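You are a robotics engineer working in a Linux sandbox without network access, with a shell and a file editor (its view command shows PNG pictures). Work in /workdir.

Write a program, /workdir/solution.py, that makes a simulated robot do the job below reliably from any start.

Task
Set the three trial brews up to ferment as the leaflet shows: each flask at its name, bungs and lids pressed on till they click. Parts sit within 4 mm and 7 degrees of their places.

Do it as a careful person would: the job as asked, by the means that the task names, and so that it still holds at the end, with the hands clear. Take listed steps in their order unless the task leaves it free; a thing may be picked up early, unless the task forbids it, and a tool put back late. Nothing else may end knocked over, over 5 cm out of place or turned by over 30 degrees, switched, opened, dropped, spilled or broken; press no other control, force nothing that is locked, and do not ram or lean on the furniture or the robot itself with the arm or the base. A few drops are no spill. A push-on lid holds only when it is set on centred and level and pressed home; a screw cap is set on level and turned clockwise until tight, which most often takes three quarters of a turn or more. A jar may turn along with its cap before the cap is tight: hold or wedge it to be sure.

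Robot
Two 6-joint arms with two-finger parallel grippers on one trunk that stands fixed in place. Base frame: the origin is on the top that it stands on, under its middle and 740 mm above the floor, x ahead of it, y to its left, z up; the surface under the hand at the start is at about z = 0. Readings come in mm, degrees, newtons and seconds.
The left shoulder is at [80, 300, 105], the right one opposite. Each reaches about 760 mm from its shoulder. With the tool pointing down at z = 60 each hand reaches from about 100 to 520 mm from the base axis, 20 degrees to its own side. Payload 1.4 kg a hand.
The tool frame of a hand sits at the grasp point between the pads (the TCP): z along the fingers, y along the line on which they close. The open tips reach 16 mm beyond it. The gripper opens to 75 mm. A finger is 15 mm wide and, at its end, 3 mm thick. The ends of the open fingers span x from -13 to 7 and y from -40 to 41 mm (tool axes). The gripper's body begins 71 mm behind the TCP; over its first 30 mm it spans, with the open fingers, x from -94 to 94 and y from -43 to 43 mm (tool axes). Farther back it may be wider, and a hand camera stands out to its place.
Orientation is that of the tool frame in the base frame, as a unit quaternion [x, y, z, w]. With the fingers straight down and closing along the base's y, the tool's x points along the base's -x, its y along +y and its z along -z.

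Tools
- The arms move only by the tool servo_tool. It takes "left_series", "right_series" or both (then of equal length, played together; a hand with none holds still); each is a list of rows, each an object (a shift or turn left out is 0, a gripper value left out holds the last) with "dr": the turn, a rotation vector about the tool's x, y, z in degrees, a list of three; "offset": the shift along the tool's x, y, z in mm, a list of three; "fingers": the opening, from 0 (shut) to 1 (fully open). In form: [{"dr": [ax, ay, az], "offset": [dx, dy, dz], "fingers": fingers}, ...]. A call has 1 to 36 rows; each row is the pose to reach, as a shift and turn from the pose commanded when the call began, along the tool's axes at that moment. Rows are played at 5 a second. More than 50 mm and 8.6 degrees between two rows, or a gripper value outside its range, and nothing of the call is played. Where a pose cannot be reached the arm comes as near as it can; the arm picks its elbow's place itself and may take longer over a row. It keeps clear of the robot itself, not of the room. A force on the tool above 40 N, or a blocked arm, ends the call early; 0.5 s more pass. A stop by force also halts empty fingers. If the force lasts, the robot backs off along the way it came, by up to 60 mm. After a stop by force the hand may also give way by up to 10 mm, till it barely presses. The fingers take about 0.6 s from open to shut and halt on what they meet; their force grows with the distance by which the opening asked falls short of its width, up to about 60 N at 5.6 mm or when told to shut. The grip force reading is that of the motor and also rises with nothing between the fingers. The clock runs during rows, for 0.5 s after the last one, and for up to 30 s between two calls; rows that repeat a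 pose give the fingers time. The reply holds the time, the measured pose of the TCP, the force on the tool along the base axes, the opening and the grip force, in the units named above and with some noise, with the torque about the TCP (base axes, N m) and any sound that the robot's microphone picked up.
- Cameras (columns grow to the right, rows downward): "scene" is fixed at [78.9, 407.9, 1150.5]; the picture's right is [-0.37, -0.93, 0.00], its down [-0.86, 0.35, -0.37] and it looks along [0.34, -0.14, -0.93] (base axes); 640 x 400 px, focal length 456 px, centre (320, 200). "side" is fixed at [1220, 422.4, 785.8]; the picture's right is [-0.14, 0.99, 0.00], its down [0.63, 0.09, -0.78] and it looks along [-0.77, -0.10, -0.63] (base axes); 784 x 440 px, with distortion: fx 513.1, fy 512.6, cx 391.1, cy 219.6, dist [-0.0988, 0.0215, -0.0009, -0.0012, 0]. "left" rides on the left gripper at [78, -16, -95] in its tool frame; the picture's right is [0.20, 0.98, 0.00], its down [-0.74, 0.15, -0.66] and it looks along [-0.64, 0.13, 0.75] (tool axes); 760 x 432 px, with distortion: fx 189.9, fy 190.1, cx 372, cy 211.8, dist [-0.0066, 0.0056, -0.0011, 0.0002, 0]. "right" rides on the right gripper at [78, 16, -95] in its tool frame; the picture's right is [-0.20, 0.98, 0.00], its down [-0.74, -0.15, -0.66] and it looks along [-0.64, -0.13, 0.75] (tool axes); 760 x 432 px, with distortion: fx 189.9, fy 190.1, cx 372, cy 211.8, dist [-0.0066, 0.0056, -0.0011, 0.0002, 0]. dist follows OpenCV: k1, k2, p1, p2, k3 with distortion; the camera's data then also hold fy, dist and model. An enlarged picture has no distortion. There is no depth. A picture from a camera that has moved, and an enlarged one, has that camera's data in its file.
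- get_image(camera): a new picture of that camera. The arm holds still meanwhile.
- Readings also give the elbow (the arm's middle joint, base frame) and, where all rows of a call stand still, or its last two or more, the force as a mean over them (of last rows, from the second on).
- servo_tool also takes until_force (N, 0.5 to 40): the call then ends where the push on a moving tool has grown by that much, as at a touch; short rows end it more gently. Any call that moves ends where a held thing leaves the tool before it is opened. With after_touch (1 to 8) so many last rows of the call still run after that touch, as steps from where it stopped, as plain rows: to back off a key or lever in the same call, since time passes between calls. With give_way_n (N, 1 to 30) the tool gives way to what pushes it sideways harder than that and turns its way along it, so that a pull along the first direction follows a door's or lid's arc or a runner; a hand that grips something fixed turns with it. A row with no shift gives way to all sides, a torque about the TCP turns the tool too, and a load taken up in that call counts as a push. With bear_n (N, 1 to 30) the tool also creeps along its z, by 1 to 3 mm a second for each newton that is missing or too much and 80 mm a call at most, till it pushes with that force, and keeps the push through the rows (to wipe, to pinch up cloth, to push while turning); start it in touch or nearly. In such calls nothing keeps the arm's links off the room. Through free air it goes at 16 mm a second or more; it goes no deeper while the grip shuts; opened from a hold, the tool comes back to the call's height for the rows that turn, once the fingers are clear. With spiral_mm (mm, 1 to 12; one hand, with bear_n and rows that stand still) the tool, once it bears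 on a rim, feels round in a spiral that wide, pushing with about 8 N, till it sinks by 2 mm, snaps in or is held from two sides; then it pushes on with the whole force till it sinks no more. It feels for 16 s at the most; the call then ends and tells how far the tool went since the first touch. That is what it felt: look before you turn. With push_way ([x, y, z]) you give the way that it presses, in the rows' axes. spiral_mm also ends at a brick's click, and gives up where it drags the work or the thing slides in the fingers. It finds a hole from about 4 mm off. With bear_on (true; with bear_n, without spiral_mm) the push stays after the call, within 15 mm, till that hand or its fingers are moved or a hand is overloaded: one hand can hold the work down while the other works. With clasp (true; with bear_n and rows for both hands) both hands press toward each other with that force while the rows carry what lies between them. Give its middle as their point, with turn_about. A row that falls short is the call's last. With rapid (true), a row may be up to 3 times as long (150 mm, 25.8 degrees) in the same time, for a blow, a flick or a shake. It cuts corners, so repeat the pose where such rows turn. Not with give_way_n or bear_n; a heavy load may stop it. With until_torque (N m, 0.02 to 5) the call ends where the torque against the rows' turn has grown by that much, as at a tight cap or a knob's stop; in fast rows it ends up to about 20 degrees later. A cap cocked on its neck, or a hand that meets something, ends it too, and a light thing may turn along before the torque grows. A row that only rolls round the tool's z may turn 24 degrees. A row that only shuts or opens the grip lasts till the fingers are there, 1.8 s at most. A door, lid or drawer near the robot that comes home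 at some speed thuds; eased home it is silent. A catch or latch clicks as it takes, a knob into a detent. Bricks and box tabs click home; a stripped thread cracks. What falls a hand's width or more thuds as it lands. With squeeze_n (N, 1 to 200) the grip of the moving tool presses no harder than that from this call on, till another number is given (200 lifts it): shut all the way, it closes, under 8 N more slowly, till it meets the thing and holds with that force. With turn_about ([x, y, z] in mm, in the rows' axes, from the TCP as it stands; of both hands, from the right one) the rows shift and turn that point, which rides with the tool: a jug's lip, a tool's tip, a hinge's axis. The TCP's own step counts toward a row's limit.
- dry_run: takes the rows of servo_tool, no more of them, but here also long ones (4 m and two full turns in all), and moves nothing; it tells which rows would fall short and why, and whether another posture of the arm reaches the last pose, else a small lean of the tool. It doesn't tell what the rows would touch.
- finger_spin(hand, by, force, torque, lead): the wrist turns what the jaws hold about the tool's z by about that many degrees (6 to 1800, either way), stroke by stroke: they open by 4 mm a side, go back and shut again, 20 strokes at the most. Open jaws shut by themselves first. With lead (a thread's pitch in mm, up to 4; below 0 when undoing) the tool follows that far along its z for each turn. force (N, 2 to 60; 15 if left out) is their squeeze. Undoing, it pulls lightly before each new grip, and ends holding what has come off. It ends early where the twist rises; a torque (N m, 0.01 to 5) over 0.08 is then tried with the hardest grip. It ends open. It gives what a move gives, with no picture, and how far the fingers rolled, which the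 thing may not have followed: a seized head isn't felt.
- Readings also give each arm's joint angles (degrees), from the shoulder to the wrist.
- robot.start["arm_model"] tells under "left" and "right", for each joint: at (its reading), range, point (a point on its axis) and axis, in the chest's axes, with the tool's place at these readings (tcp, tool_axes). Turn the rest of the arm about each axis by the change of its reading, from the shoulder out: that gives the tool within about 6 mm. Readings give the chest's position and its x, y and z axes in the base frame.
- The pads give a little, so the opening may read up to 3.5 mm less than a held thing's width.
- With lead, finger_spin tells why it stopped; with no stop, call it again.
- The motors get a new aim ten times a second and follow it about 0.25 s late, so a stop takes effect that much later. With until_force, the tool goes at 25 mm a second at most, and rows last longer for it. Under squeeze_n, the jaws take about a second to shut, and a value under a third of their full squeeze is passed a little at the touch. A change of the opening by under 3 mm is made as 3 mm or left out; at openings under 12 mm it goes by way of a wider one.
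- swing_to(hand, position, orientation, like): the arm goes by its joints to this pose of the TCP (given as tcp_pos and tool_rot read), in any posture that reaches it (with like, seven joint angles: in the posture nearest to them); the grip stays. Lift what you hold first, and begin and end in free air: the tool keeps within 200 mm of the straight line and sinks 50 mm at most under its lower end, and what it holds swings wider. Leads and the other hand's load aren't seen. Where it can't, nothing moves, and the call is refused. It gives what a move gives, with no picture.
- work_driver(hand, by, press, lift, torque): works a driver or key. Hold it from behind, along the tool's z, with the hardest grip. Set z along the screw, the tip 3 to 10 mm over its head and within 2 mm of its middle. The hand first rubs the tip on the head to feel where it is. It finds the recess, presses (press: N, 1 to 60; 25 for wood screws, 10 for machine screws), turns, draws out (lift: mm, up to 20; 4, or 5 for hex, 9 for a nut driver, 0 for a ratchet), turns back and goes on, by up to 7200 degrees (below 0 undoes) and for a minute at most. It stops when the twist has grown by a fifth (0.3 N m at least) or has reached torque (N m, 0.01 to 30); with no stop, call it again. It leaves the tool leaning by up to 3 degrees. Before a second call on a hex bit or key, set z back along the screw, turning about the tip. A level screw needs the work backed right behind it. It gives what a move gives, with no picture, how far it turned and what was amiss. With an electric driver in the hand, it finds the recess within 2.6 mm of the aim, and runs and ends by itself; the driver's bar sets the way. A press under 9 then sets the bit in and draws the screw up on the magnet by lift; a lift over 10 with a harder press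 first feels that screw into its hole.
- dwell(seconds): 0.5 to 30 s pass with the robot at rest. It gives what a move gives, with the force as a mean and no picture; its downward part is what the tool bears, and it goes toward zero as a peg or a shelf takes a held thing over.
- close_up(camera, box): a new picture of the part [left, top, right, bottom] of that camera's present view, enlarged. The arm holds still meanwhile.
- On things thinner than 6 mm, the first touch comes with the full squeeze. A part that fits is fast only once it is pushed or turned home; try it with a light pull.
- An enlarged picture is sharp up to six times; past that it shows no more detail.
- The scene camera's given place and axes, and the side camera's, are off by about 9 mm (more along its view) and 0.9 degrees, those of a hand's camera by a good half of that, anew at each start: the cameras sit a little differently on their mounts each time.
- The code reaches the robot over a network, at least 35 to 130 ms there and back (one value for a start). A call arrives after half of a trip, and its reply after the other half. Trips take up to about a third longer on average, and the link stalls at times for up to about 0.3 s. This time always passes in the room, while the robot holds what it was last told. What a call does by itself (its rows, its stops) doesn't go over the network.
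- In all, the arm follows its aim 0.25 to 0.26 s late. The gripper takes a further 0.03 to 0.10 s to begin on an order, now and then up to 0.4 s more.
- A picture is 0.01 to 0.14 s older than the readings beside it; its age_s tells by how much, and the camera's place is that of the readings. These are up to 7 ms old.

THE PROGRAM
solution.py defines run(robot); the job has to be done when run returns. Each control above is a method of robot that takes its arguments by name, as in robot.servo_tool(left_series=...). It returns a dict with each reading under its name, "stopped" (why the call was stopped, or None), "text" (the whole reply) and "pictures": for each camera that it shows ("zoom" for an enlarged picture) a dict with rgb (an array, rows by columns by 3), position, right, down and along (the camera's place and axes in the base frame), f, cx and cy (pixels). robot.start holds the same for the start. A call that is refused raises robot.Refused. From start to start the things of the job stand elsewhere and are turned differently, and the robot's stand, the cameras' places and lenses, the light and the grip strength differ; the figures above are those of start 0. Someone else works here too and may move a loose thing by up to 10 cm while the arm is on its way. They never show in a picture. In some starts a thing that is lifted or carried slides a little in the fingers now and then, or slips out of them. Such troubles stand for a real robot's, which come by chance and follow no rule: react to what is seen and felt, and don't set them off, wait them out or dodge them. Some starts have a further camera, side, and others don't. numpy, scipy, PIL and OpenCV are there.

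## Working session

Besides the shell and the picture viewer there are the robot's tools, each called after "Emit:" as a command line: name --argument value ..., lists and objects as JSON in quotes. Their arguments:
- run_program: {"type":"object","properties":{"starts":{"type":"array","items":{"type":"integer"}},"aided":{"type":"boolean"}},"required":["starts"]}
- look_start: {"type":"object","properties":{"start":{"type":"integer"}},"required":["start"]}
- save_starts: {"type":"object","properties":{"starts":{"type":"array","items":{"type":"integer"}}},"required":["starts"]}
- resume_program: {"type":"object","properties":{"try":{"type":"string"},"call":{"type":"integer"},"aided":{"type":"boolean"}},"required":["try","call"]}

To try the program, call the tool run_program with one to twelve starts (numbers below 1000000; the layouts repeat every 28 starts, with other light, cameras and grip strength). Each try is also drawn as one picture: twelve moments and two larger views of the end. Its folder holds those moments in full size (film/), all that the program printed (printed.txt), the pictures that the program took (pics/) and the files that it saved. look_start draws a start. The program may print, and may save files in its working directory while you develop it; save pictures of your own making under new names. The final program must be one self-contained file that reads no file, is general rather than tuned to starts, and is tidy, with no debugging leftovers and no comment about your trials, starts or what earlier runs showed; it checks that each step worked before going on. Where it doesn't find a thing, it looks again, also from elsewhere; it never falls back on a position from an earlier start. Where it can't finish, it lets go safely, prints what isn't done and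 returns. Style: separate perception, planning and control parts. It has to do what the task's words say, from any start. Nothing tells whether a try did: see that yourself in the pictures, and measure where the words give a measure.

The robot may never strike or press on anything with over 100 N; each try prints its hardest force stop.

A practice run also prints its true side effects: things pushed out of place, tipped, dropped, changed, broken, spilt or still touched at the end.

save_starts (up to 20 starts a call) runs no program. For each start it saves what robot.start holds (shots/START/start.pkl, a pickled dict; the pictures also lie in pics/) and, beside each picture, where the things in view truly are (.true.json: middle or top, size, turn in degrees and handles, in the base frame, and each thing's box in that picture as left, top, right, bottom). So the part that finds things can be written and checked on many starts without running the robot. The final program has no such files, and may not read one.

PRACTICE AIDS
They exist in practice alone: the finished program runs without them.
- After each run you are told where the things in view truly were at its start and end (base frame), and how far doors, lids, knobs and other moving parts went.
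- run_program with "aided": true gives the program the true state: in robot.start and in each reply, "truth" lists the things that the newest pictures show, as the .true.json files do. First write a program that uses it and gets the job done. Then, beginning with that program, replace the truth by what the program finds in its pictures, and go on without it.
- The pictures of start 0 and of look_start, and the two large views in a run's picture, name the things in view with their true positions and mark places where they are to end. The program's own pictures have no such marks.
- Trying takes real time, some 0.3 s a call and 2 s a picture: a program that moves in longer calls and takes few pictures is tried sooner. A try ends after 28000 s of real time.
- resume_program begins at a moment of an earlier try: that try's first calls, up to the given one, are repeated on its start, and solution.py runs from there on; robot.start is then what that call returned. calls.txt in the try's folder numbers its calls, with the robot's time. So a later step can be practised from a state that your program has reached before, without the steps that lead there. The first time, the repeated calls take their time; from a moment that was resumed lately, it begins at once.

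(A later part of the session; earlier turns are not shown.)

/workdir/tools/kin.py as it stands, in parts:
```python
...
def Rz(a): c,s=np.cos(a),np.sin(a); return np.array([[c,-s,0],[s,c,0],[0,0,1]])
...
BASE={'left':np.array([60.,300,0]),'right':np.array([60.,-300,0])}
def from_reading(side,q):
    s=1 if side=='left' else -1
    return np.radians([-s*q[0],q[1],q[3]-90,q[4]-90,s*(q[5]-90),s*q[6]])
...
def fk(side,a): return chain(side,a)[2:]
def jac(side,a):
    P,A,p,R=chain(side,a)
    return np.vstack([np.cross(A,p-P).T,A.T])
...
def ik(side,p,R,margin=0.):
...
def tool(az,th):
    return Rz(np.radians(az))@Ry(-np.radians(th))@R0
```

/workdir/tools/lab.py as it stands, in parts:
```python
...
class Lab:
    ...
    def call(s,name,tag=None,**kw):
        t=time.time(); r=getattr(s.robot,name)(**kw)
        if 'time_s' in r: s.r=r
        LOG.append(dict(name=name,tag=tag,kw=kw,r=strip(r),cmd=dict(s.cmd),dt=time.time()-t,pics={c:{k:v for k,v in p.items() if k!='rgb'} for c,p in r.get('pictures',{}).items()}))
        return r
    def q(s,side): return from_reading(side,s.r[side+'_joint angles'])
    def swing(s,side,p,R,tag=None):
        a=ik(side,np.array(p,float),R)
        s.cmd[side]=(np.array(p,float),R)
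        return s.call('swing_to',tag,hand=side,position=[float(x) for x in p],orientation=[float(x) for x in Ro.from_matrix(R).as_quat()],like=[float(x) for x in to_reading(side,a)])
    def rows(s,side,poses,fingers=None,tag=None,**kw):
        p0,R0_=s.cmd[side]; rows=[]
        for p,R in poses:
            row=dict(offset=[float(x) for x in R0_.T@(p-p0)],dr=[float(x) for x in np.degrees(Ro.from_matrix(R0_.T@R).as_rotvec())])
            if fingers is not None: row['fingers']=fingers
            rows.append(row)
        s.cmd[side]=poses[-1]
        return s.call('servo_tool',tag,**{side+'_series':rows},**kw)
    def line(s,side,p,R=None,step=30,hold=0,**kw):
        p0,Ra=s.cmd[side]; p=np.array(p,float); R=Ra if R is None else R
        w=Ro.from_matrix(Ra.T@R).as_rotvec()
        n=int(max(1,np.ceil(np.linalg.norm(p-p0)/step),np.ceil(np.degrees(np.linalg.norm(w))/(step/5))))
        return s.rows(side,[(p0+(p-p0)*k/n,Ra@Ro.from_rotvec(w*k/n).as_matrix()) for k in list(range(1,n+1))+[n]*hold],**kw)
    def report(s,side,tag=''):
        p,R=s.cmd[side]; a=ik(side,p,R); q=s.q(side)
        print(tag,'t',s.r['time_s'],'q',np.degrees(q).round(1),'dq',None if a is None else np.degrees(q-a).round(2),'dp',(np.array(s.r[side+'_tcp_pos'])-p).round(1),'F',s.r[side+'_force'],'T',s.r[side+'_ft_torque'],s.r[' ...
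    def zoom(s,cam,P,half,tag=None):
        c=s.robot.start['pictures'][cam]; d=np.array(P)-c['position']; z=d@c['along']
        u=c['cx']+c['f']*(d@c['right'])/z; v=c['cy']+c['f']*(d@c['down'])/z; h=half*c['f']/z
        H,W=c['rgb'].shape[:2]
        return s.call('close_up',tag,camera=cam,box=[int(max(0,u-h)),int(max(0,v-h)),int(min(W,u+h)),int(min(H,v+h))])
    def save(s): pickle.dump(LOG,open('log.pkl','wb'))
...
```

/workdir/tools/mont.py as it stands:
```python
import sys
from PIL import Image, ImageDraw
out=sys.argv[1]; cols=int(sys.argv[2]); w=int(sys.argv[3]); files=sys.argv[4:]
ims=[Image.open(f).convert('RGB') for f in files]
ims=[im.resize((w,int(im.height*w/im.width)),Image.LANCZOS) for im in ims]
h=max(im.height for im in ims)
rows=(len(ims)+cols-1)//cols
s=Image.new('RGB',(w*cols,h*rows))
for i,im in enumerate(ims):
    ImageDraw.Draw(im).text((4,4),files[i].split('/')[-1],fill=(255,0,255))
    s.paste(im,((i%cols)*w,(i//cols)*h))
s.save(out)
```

View /workdir/out/a.png

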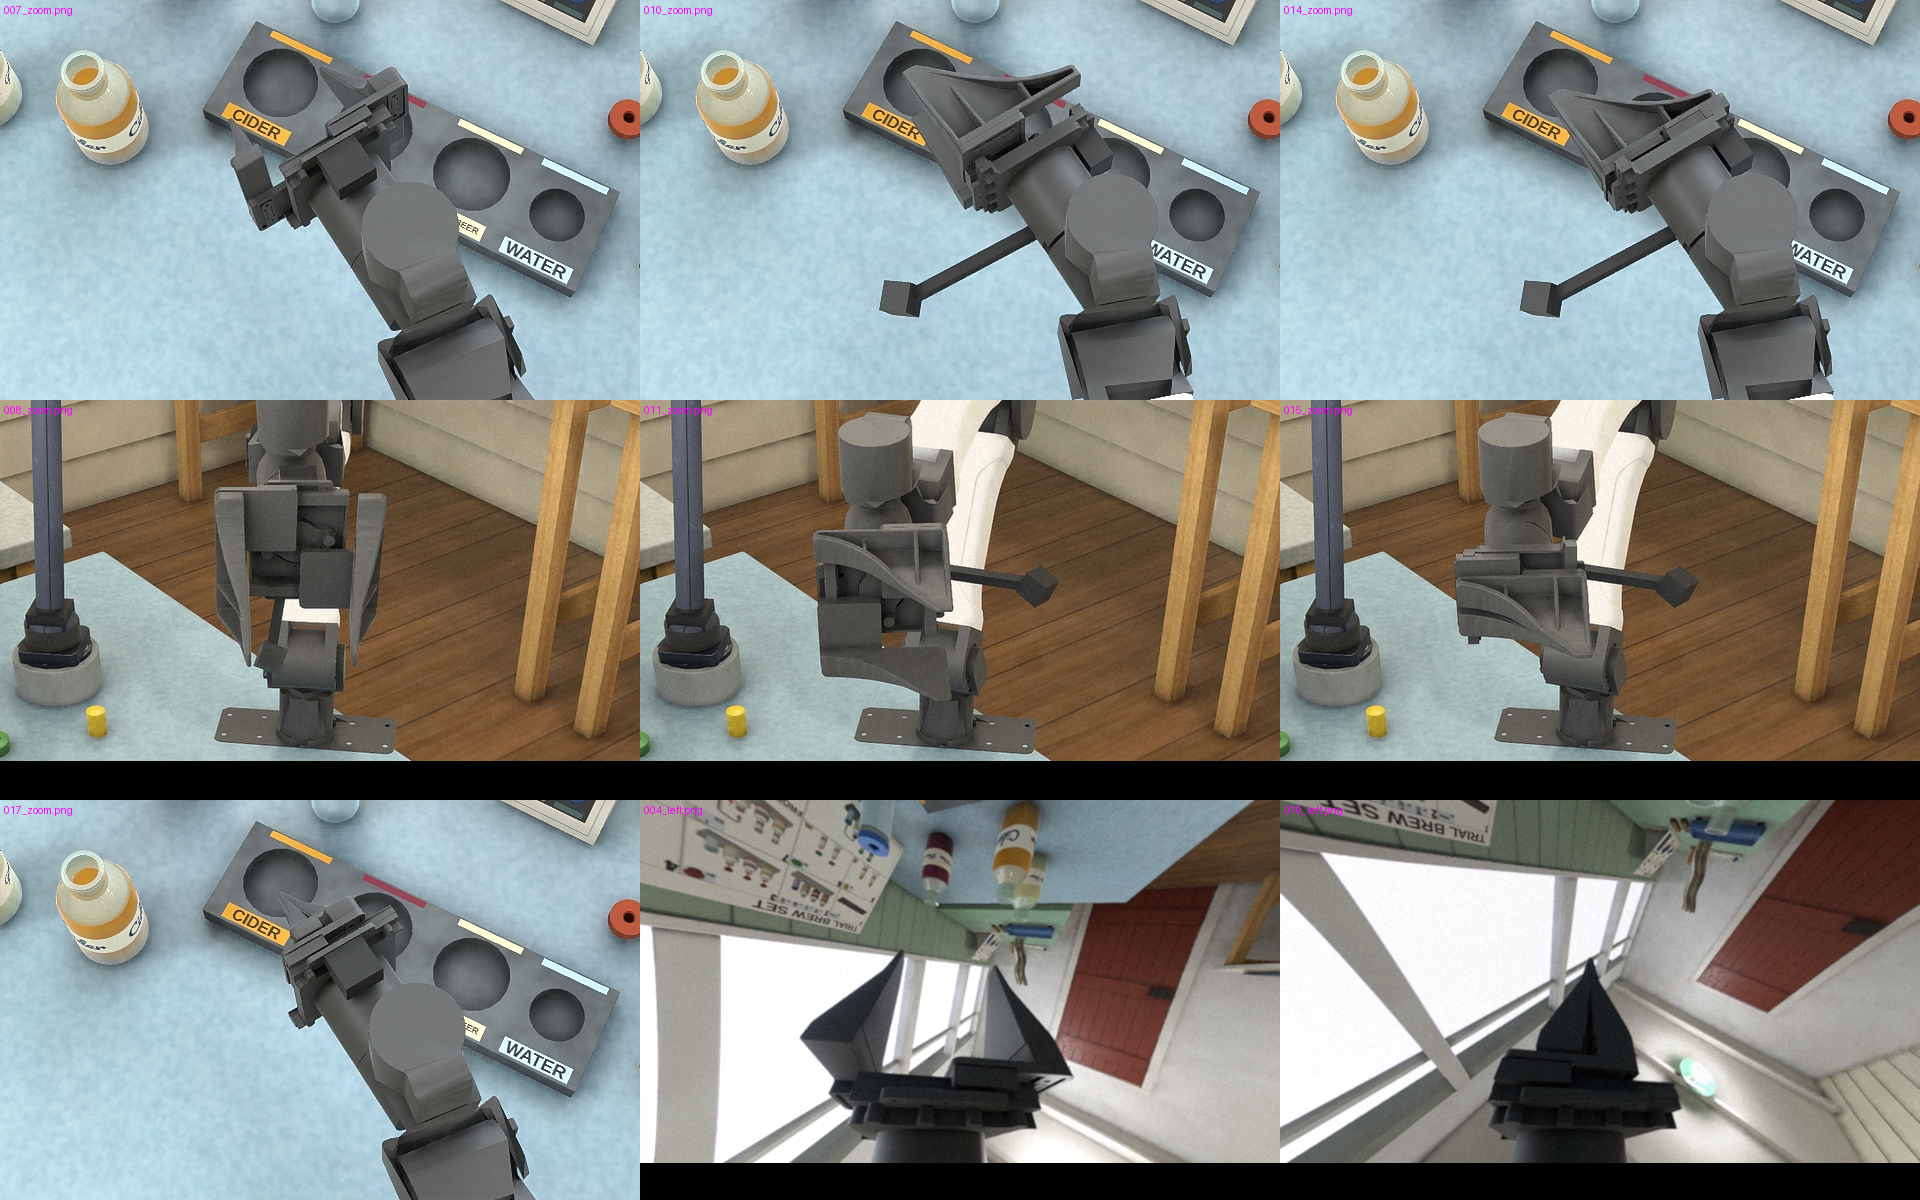

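```bash
cd /workdir; cat > tools/e2.py <<'EOF'
def run(robot):
    L=Lab(robot); t0=time.time(); rng=np.random.default_rng(1)
    L.line('left',[399,295,150],tool(0,15))
    L.swing('left',[230,560,200],tool(57,25))
    for P,h in (([576,471,78],95),([725,341,78],95),([659,579,78],95),([628,212,58],70),([340,-130,52],70),([265,8,14],60),([150,-150,14],60),([141,-39,6],60),([370,-247,88],95),([335,-172,30],110),([530,290,24],100),([441,209,24],100),([350,130,24],100),([441,209,24],200)):
        L.zoom('scene',P,h,tag='geo'); L.zoom('side',P,h,tag='geo')
    L.call('get_image','geo',camera='scene'); L.call('get_image','geo',camera='side')
    S=np.array([441,209,24.]); n=0; prev=None
    while n<30:
        b=rng.uniform(-45,20); r=rng.uniform(180,420); z=rng.uniform(100,230); th=rng.uniform(0,45); az=b+rng.uniform(-45,45)
        p=BASE['left']+[r*np.cos(np.radians(b)),r*np.sin(np.radians(b)),z]; R=tool(az,th)@Rz(np.radians(rng.uniform(-40,40)))
        a=ik('left',p,R,np.radians(4))
        if a is None or np.hypot(p[0],p[1])<230: continue
        c=p+R@[78,-16,-95]; d=R.T@(S-c); al=d@[-.64,.13,.75]
        if al<=0 or abs(d@[.2,.98,0])/al>0.7 or not -0.8<(d@[-.74,.15,-.66])/al<0.1 or c[2]<110: continue
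        a0=ik('left',*L.cmd['left'])
        k=int(np.ceil(np.abs(a-a0).max()/np.radians(4.0)))
        poses=[fk('left',a0+(a-a0)*(1-np.cos(np.pi*i/k))/2) for i in range(1,k+1)]
        if k>35 or min(q[0][2] for q in poses)<90: continue
        try: L.rows('left',poses+poses[-1:],tag='cal')
        except robot.Refused as e:
            L.cmd['left']=fk('left',a0); continue
        L.call('get_image','cal',camera='left'); n+=1
        if L.r['stopped']: print('stopped',L.r['stopped']); break
    L.line('left',[300,330,160],tool(10,30),step=30)
    L.line('left',[330,420,80],tool(25,10),step=30)
    L.call('close_up','fing',camera='left',box=[260,140,480,260])
    L.line('left',[330,420,80],fingers=0.5,hold=3)
    L.call('close_up','fing',camera='left',box=[260,140,480,260])
    L.line('left',[330,420,80],fingers=0.,hold=3)
    L.call('close_up','fing',camera='left',box=[310,170,430,240])
    L.line('left',[330,420,45],tool(25,35),step=30)
    for z in (35,30,25,20,15,10,5,0,-5,-10,-15,-20,-10,0,10,20,30):
        L.line('left',[330,420,z],hold=2,tag='press'); L.report('left',f'z{z}')
        if L.r['stopped']: break
        if z in(30,-20): L.call('get_image','press',camera='left')
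    L.save()
    print('real',time.time()-t0)
EOF
cat tools/kin.py tools/lab.py tools/e2.py > solution.py
```

```text
(no output)
```

Emit:
run_program --starts '[0]'

```text
start 0: the program ran to its end; ended at 129 s after 111 calls; force stops 1, the hardest at 44 N; side effects: none; picture: runs/007_start0/film.png
truly, at the start (base frame, mm): flask stand middle [441.0, 209.0, 12.0], turned -139.0 degrees; cider flask middle [576.0, 471.0, 78.0], turned -145.0 degrees; plum wine flask middle [725.0, 341.0, 78.0], turned -140.0 degrees; ginger beer flask middle [659.0, 579.0, 78.0], turned -106.0 degrees; catch jar middle [628.0, 212.0, 58.0], turned -134.0 degrees; airlock cup middle [347.0, -98.0, 52.0], turned -99.0 degrees; airlock float middle [253.0, 36.0, 15.0], turned -136.0 degrees; airlock cup middle [335.0, -167.0, 52.0], turned -99.0 degrees; airlock float middle [94.0, 69.0, 15.0], turned -147.0 degrees; blow-off tube middle [370.0, -247.0, 88.0], turned 173.0 degrees; bored bung middle [391.0, -5.0, 14.0], turned -153.0 degrees; bored bung middle [277.0, -21.0, 14.0], turned -101.0 degrees; bored bung middle [168.0, -124.0, 14.0], turned -133.0 degrees; airlock lid middle [141.0, -39.0, 6.0], turned -133.0 degrees; airlock lid middle [128.0, -183.0, 6.0], turned -140.0 degrees; airlock holder middle [335.0, -172.0, 35.0], turned -99.0 degrees
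truly, at the end (base frame, mm): flask stand middle [441.0, 209.0, 12.0], turned -139.0 degrees; cider flask middle [576.0, 471.0, 78.0], turned -145.0 degrees; plum wine flask middle [725.0, 341.0, 78.0], turned -140.0 degrees; ginger beer flask middle [659.0, 579.0, 78.0], turned -106.0 degrees; catch jar middle [628.0, 212.0, 58.0], turned -134.0 degrees; airlock cup middle [347.0, -98.0, 52.0], turned -99.0 degrees; airlock float middle [253.0, 36.0, 15.0], turned -136.0 degrees; airlock cup middle [335.0, -167.0, 52.0], turned -99.0 degrees; airlock float middle [94.0, 69.0, 15.0], turned -147.0 degrees; blow-off tube middle [370.0, -247.0, 88.0], turned 173.0 degrees; bored bung middle [391.0, -5.0, 14.0], turned -153.0 degrees; bored bung middle [277.0, -21.0, 14.0], turned -101.0 degrees; bored bung middle [168.0, -124.0, 14.0], turned -133.0 degrees; airlock lid middle [141.0, -39.0, 6.0], turned -133.0 degrees; airlock lid middle [128.0, -183.0, 6.0], turned -140.0 degrees; airlock holder middle [335.0, -172.0, 35.0], turned -99.0 degrees
z35 t 117.9 q [ 23.7 -12.4  50.2 -73.2   0.7   0.9] dq [-0.   -0.34 -0.49  0.43 -0.04 -0.16] dp [1.1 0.6 3.7] F [-0.3, -0.7, 1.8] T [-0.05, 0.03, 0.01] 
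z30 t 119.1 q [ 23.7 -11.9  51.1 -74.3   0.7   0.9] dq [-0.   -0.43 -0.4   0.72 -0.04 -0.16] dp [0.2 0.2 3.5] F [0.4, 0.1, 1.4] T [0.0, 0.05, -0.02] 
z25 t 120.4 q [ 23.7 -11.2  51.6 -75.6   0.7   0.9] dq [-0.   -0.36 -0.69  0.84 -0.04 -0.16] dp [1.1 0.8 4.1] F [0.2, -0.1, 1.7] T [-0.04, 0.05, 0.01] 
z20 t 121.6 q [ 23.8 -10.8  52.  -76.5   0.7   0.9] dq [ 0.1  -0.62 -1.06  1.38 -0.04 -0.16] dp [1.4 1.  6.6] F [-2.6, -1.1, 6.9] T [-0.08, 0.11, 0.01] 
z15 t 122.8 q [ 23.8 -10.8  52.1 -76.6   0.7   0.9] dq [ 0.1  -1.32 -1.71  2.73 -0.04 -0.16] dp [ 1.4  1.1 11.1] F [-2.9, -1.7, 12.3] T [-0.08, 0.23, 0.0] 
z10 t 124.0 q [ 23.7 -11.1  52.7 -77.3   0.7   0.9] dq [-0.   -2.36 -1.85  3.5  -0.04 -0.16] dp [ 1.3  0.8 15.6] F [-5.2, -1.9, 16.5] T [-0.18, 0.26, 0.0] 
z5 t 125.2 q [ 23.7 -11.1  53.  -77.7   0.7   0.9] dq [-0.   -3.14 -2.26  4.6  -0.04 -0.16] dp [ 1.2  0.8 20.1] F [-10.7, -4.5, 22.2] T [-0.19, 0.35, -0.05] 
z0 t 126.4 q [ 23.8 -10.8  53.3 -78.1   0.7   0.9] dq [ 0.1  -3.67 -2.65  5.71 -0.04 -0.16] dp [ 0.2  0.5 22. ] F [-11.2, -2.9, 24.0] T [-0.18, 0.34, -0.02] 
z-5 t 127.6 q [ 23.9 -10.8  53.5 -78.5   0.7   0.9] dq [ 0.2  -4.53 -3.12  6.84 -0.04 -0.16] dp [-0.1  1.  26.5] F [-14.0, -5.7, 31.1] T [-0.24, 0.4, -0.04] 
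z-10 t 128.6 q [ 23.8 -11.8  53.2 -77.5   1.3   0.8] dq [ 0.1  -6.43 -4.06  9.39  0.56 -0.26] dp [-0.8  2.3 36.5] F [-2.8, -0.2, 2.7] T [0.01, 0.13, 0.02] stopped in row 3 (left hand): the force on the tool passed its limit at 44 N (the readings are from after the stop); the commanded pose is now the measured one
real 172.4742567539215
```

```bash
cd /workdir; D=$(ls -d runs/* | tail -1); echo $D; ls $D/pics | grep png | tr '\n' ' '; cat $D/printed.txt | cut -c1-200
```

```text
runs/007_start0
000_left.png 000_right.png 000_scene.png 000_side.png 003_zoom.png 004_zoom.png 005_zoom.png 006_zoom.png 007_zoom.png 008_zoom.png 009_zoom.png 010_zoom.png 011_zoom.png 012_zoom.png 013_zoom.png 014_zoom.png 015_zoom.png 016_zoom.png 017_zoom.png 018_zoom.png 019_zoom.png 020_zoom.png 021_zoom.png 022_zoom.png 023_zoom.png 024_zoom.png 025_zoom.png 026_zoom.png 027_zoom.png 028_zoom.png 029_zoom.png 031_zoom.png 032_scene.png 033_side.png 035_left.png 038_left.png 040_left.png 043_left.png 045_left.png 048_left.png 050_left.png 052_left.png 055_left.png 057_left.png 060_left.png 062_left.png 065_left.png 067_left.png 070_left.png 073_left.png 075_left.png 078_left.png 080_left.png 082_left.png 085_left.png 087_left.png 090_left.png 092_left.png 094_left.png 097_left.png 099_left.png 102_left.png 104_left.png 107_left.png 110_zoom.png 113_zoom.png 115_zoom.png 119_left.png z35 t 117.9 q [ 23.7 -12.4  50.2 -73.2   0.7   0.9] dq [-0.   -0.34 -0.49  0.43 -0.04 -0.16] dp [1.1 0.6 3.7] F [-0.3, -0.7, 1.8] T [-0.05, 0.03, 0.01] 
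z30 t 119.1 q [ 23.7 -11.9  51.1 -74.3   0.7   0.9] dq [-0.   -0.43 -0.4   0.72 -0.04 -0.16] dp [0.2 0.2 3.5] F [0.4, 0.1, 1.4] T [0.0, 0.05, -0.02] 
z25 t 120.4 q [ 23.7 -11.2  51.6 -75.6   0.7   0.9] dq [-0.   -0.36 -0.69  0.84 -0.04 -0.16] dp [1.1 0.8 4.1] F [0.2, -0.1, 1.7] T [-0.04, 0.05, 0.01] 
z20 t 121.6 q [ 23.8 -10.8  52.  -76.5   0.7   0.9] dq [ 0.1  -0.62 -1.06  1.38 -0.04 -0.16] dp [1.4 1.  6.6] F [-2.6, -1.1, 6.9] T [-0.08, 0.11, 0.01] 
z15 t 122.8 q [ 23.8 -10.8  52.1 -76.6   0.7   0.9] dq [ 0.1  -1.32 -1.71  2.73 -0.04 -0.16] dp [ 1.4  1.1 11.1] F [-2.9, -1.7, 12.3] T [-0.08, 0.23, 0.0] 
z10 t 124.0 q [ 23.7 -11.1  52.7 -77.3   0.7   0.9] dq [-0.   -2.36 -1.85  3.5  -0.04 -0.16] dp [ 1.3  0.8 15.6] F [-5.2, -1.9, 16.5] T [-0.18, 0.26, 0.0] 
z5 t 125.2 q [ 23.7 -11.1  53.  -77.7   0.7   0.9] dq [-0.   -3.14 -2.26  4.6  -0.04 -0.16] dp [ 1.2  0.8 20.1] F [-10.7, -4.5, 22.2] T [-0.19, 0.35, -0.05] 
z0 t 126.4 q [ 23.8 -10.8  53.3 -78.1   0.7   0.9] dq [ 0.1  -3.67 -2.65  5.71 -0.04 -0.16] dp [ 0.2  0.5 22. ] F [-11.2, -2.9, 24.0] T [-0.18, 0.34, -0.02] 
z-5 t 127.6 q [ 23.9 -10.8  53.5 -78.5   0.7   0.9] dq [ 0.2  -4.53 -3.12  6.84 -0.04 -0.16] dp [-0.1  1.  26.5] F [-14.0, -5.7, 31.1] T [-0.24, 0.4, -0.04] 
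z-10 t 128.6 q [ 23.8 -11.8  53.2 -77.5   1.3   0.8] dq [ 0.1  -6.43 -4.06  9.39  0.56 -0.26] dp [-0.8  2.3 36.5] F [-2.8, -0.2, 2.7] T [0.01, 0.13, 0.02] stopped in row 3 (left hand): the force on th
real 172.4742567539215
```

```bash
cd /workdir; python3 - <<'EOF'
import sys,pickle; sys.path.insert(0,'tools')
from kin import *
np.set_printoptions(precision=2,suppress=True,linewidth=160)
X=[];Y=[];Z=[]
for run in ('006_start0','007_start0'):
  for l in pickle.load(open(f'runs/{run}/log.pkl','rb')):
    if l['name']!='servo_tool' or l['r']['stopped']: continue
    r=l['r'];q=from_reading('left',r['left_joint angles']);a=ik('left',*l['cmd']['left'])
    J=jac('left',q);J[:3]/=1000
    tau=J.T@np.r_[r.get('left_mean force',r['left_force']),r['left_ft_torque']]
    X.append(q-a);Y.append(tau);Z.append(l['tag'])
    if l['tag']=='press': print(np.degrees(q-a),tau,tau/(q-a))
X=np.array(X);Y=np.array(Y);m=np.array([z!='press' for z in Z])
for j in range(6):
    k=(X[m,j]@Y[m,j])/(X[m,j]@X[m,j]); print(j,k,np.corrcoef(X[m,j],Y[m,j])[0,1],np.degrees(np.percentile(X[m,j],[5,25,50,75,95])))
EOF
P=runs/007_start0/pics; python3 tools/mont.py out/a.png 2 900 $P/003_zoom.png $P/004_zoom.png $P/009_zoom.png $P/010_zoom.png $P/011_zoom.png $P/012_zoom.png $P/019_zoom.png $P/020_zoom.png
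```

```text
[-0.   -0.34 -0.49  0.43 -0.04 -0.16] [ 0.05 -0.51 -0.59 -0.13  0.    0.02] [-1518.6     84.59    68.62   -17.89    -1.44    -7.53]
[-0.   -0.43 -0.4   0.72 -0.04 -0.16] [ 0.01 -0.41 -0.38 -0.03  0.02 -0.03] [-382.98   54.69   54.97   -2.26  -31.87   11.78]
[-0.   -0.36 -0.69  0.84 -0.04 -0.16] [-0.05 -0.47 -0.62 -0.18 -0.04  0.03] [1464.91   74.65   51.8   -12.36   47.06   -8.83]
[ 0.1  -0.62 -1.06  1.38 -0.04 -0.16] [ 0.02 -1.73 -1.52 -0.13 -0.    0.02] [ 13.87 159.49  81.89  -5.51   2.49  -6.78]
[ 0.1  -1.32 -1.71  2.73 -0.04 -0.16] [ 0.11 -2.82 -2.45 -0.18  0.09 -0.03] [  62.5   122.11   81.93   -3.74 -114.76   11.62]
[-0.   -2.36 -1.85  3.5  -0.04 -0.16] [ 0.13 -3.79 -2.94  0.01  0.04  0.01] [-4249.55    91.75    91.21     0.17   -54.94    -2.46]
[-0.   -3.14 -2.26  4.6  -0.04 -0.16] [ 0.24 -4.94 -3.38  0.35  0.13 -0.08] [-7907.21    90.1     85.84     4.35  -170.99    27.06]
[ 0.1  -3.67 -2.65  5.71 -0.04 -0.16] [ 0.13 -5.34 -3.39  0.53  0.08 -0.04] [  77.91   83.46   73.28    5.36 -101.86   12.92]
[ 0.2  -4.53 -3.12  6.84 -0.04 -0.16] [ 0.11 -6.92 -4.27  0.73  0.05 -0.04] [ 32.33  87.56  78.46   6.11 -64.55  13.69]
0 24.689914104406018 0.5156062825343398 [-0.41 -0.33 -0.21  0.14  0.38]
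1 -35.92652247180077 -0.7026269142812126 [-0.75 -0.52 -0.3   0.36  0.7 ]
2 83.97266878836503 0.8555560614466926 [-0.69 -0.36  0.36  0.61  0.89]
3 -41.54979343835298 -0.5597086137883917 [-0.79 -0.51 -0.3   0.39  0.71]
4 -7.383041383875431 -0.4121320231640418 [-0.52 -0.17  0.18  0.36  0.56]
5 5.327461804212371 0.5668282747027852 [-0.6  -0.15  0.28  0.38  0.48]
```

View /workdir/out/a.png

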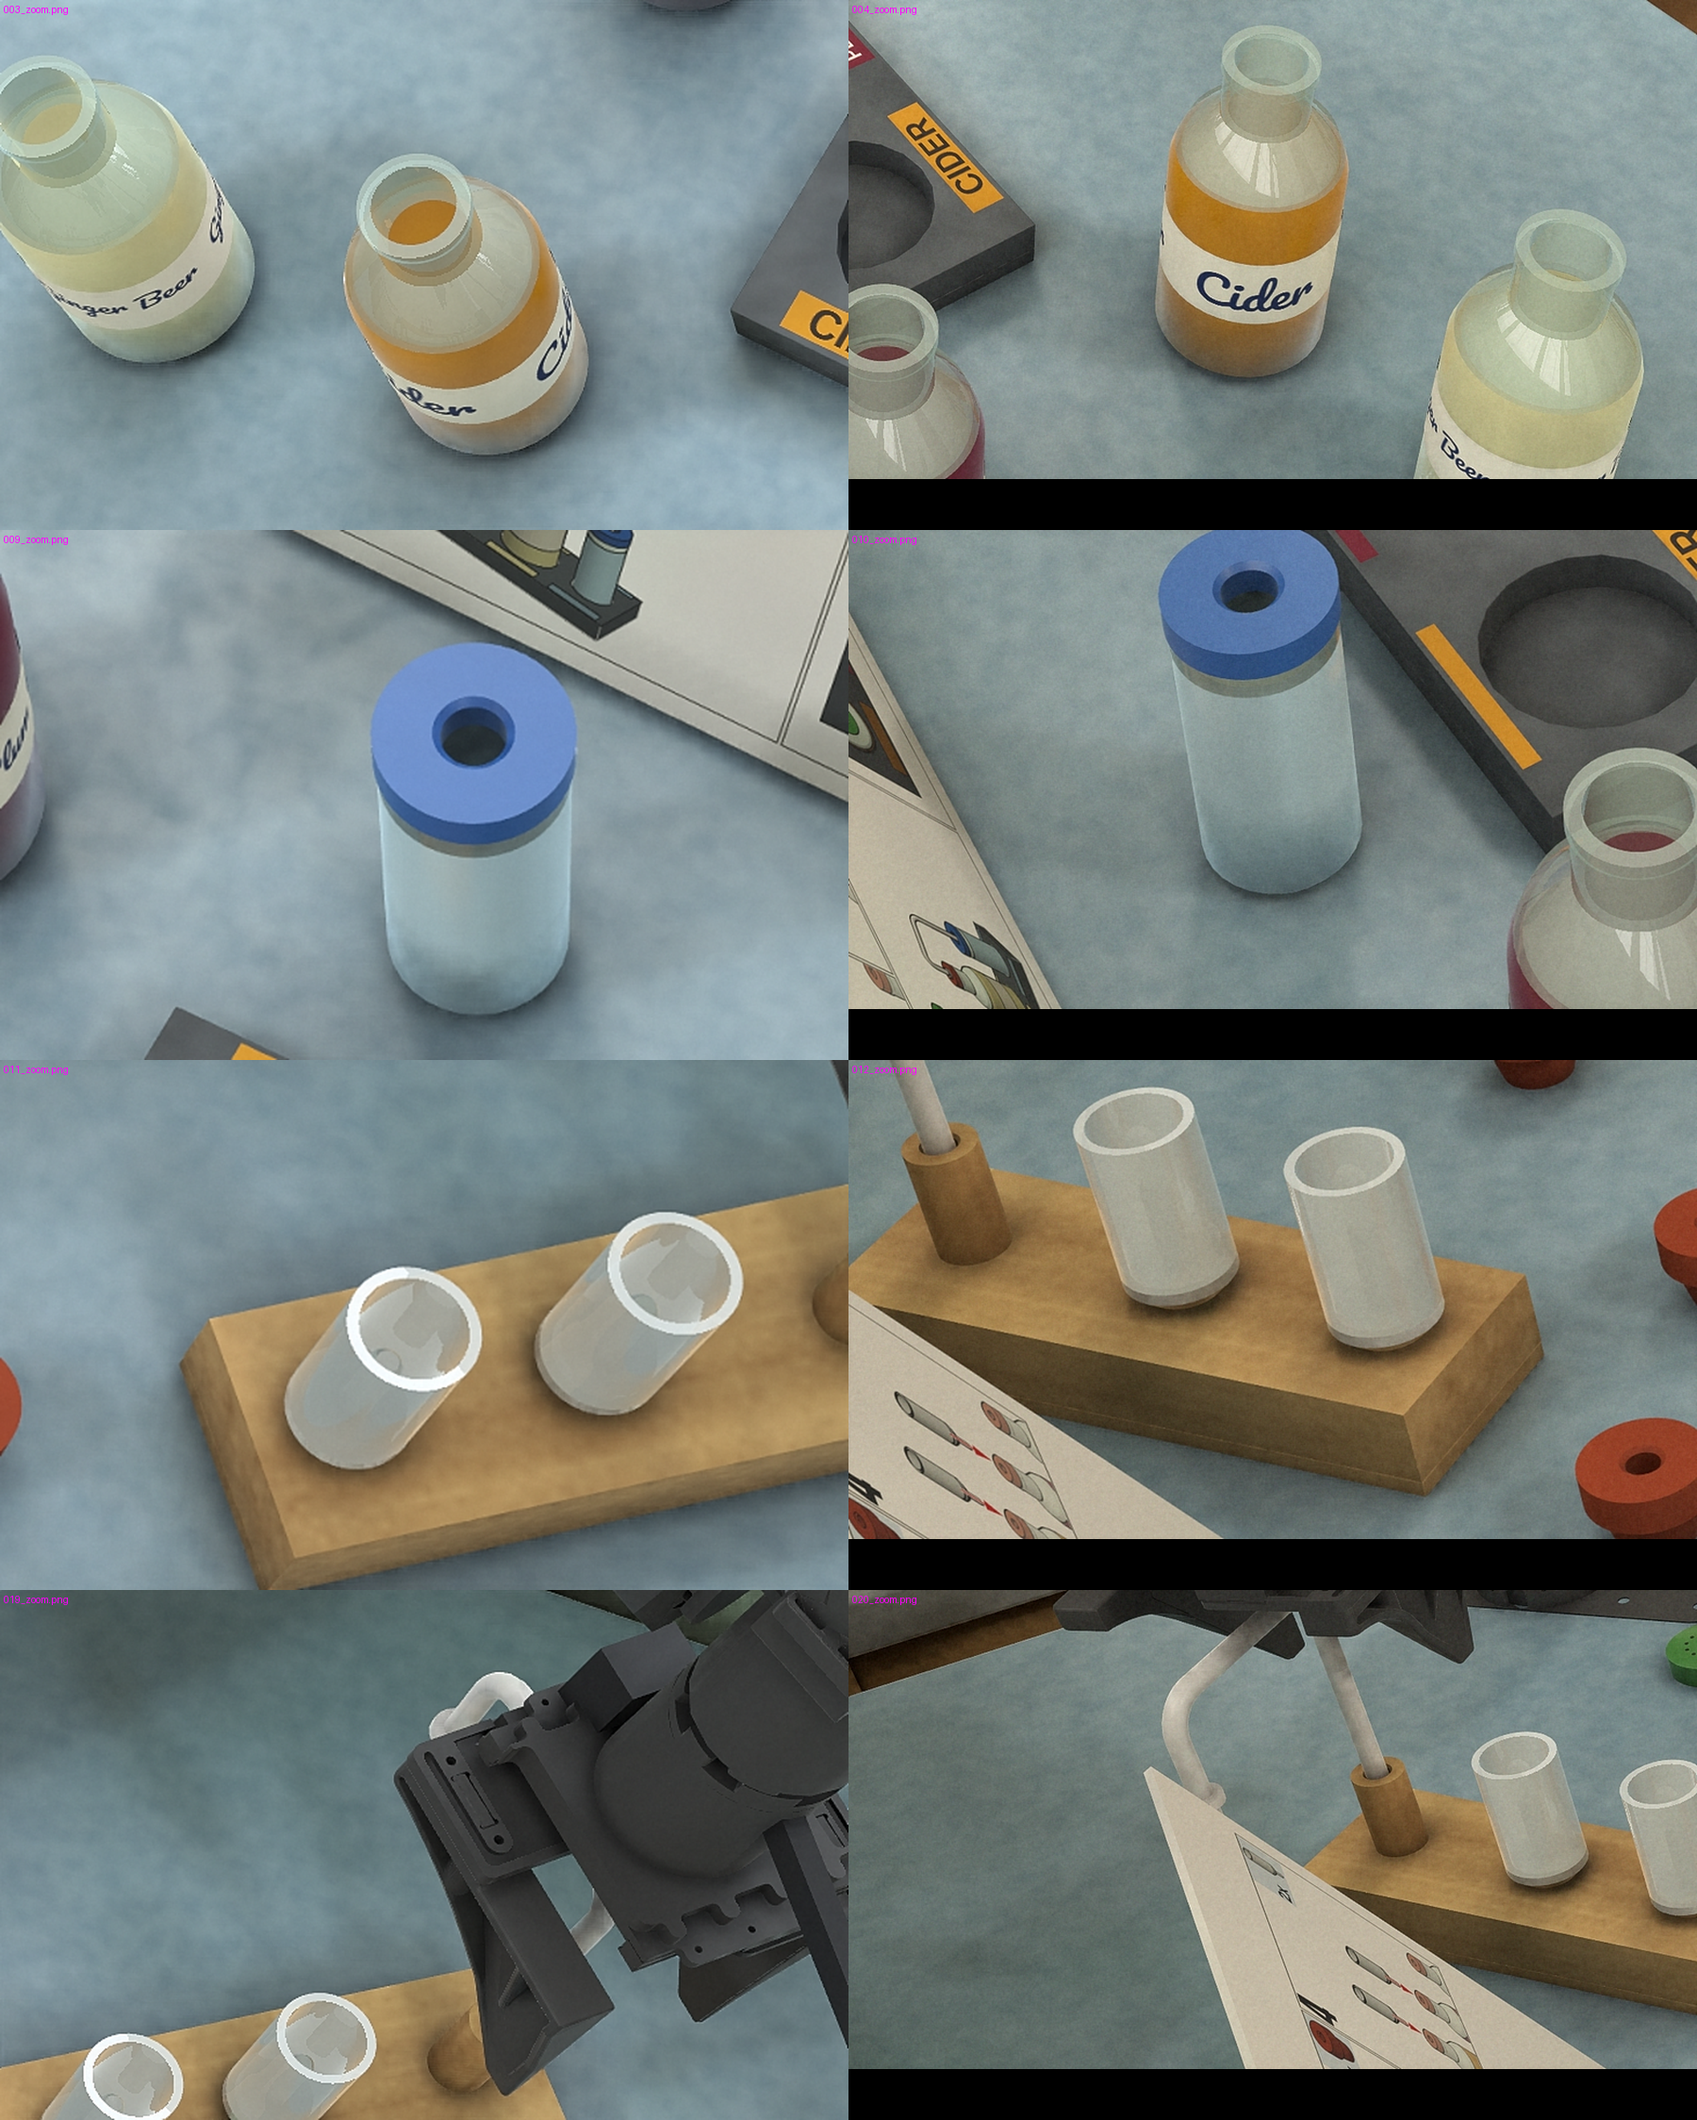

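```bash
cd /workdir; cat > tools/cam.py <<'EOF'
import json,cv2,numpy as np
from scipy.spatial.transform import Rotation as Ro
class Cam:
    def __init__(s,path=None,d=None):
        if d is None:
            d=json.load(open(path[:-4]+'.json')); d['rgb']=cv2.imread(path)[:,:,::-1].copy()
        s.d=d; s.rgb=d['rgb']; s.c=np.array(d['position'],float)
        s.R=Ro.from_matrix(np.array([d['right'],d['down'],d['along']]).T).as_matrix()
        s.f=d['f']; s.fy=d.get('fy',d['f']); s.cx=d['cx']; s.cy=d['cy']; s.dist=d.get('dist'); s.c0=s.c.copy(); s.R0=s.R.copy()
    def set(s,x): s.c=s.c0+x[:3]; s.R=Ro.from_rotvec(np.radians(x[3:6])).as_matrix()@s.R0
    def proj(s,P):
        Q=(np.asarray(P,float)-s.c)@s.R; x=Q[...,0]/Q[...,2]; y=Q[...,1]/Q[...,2]
        if s.dist is not None:
            k1,k2,p1,p2,k3=s.dist; r=x*x+y*y; g=1+k1*r+k2*r*r+k3*r**3
            x,y=x*g+2*p1*x*y+p2*(r+2*x*x),y*g+p1*(r+2*y*y)+2*p2*x*y
        return np.stack([s.cx+s.f*x-.5,s.cy+s.fy*y-.5],-1)
EOF
python3 - <<'EOF'
import sys; sys.path.insert(0,'tools')
from cam import *; from kin import *
c=Cam('runs/007_start0/pics/031_zoom.png'); c2=Cam('runs/007_start0/pics/029_zoom.png'); print(c.c,c2.c, c.f,c2.f)
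out=[]
for c in (c2,c):
    g=np.stack(np.meshgrid(np.arange(-240,240,1/3),np.arange(90,-90,-1/3)),-1)
    P=np.concatenate([g,np.full(g.shape[:2]+(1,),24.)],-1)@Rz(np.radians(-139)).T+[441,209,0]
    uv=c.proj(P).astype(np.float32); out.append(cv2.remap(c.rgb,uv[...,0],uv[...,1],cv2.INTER_CUBIC))
cv2.imwrite('out/a.png',np.vstack(out)[:,:,::-1])
EOF
```

```text
[1220.   422.4  785.8] [  78.9  407.9 1150.5] 1206.8 1200.6
```

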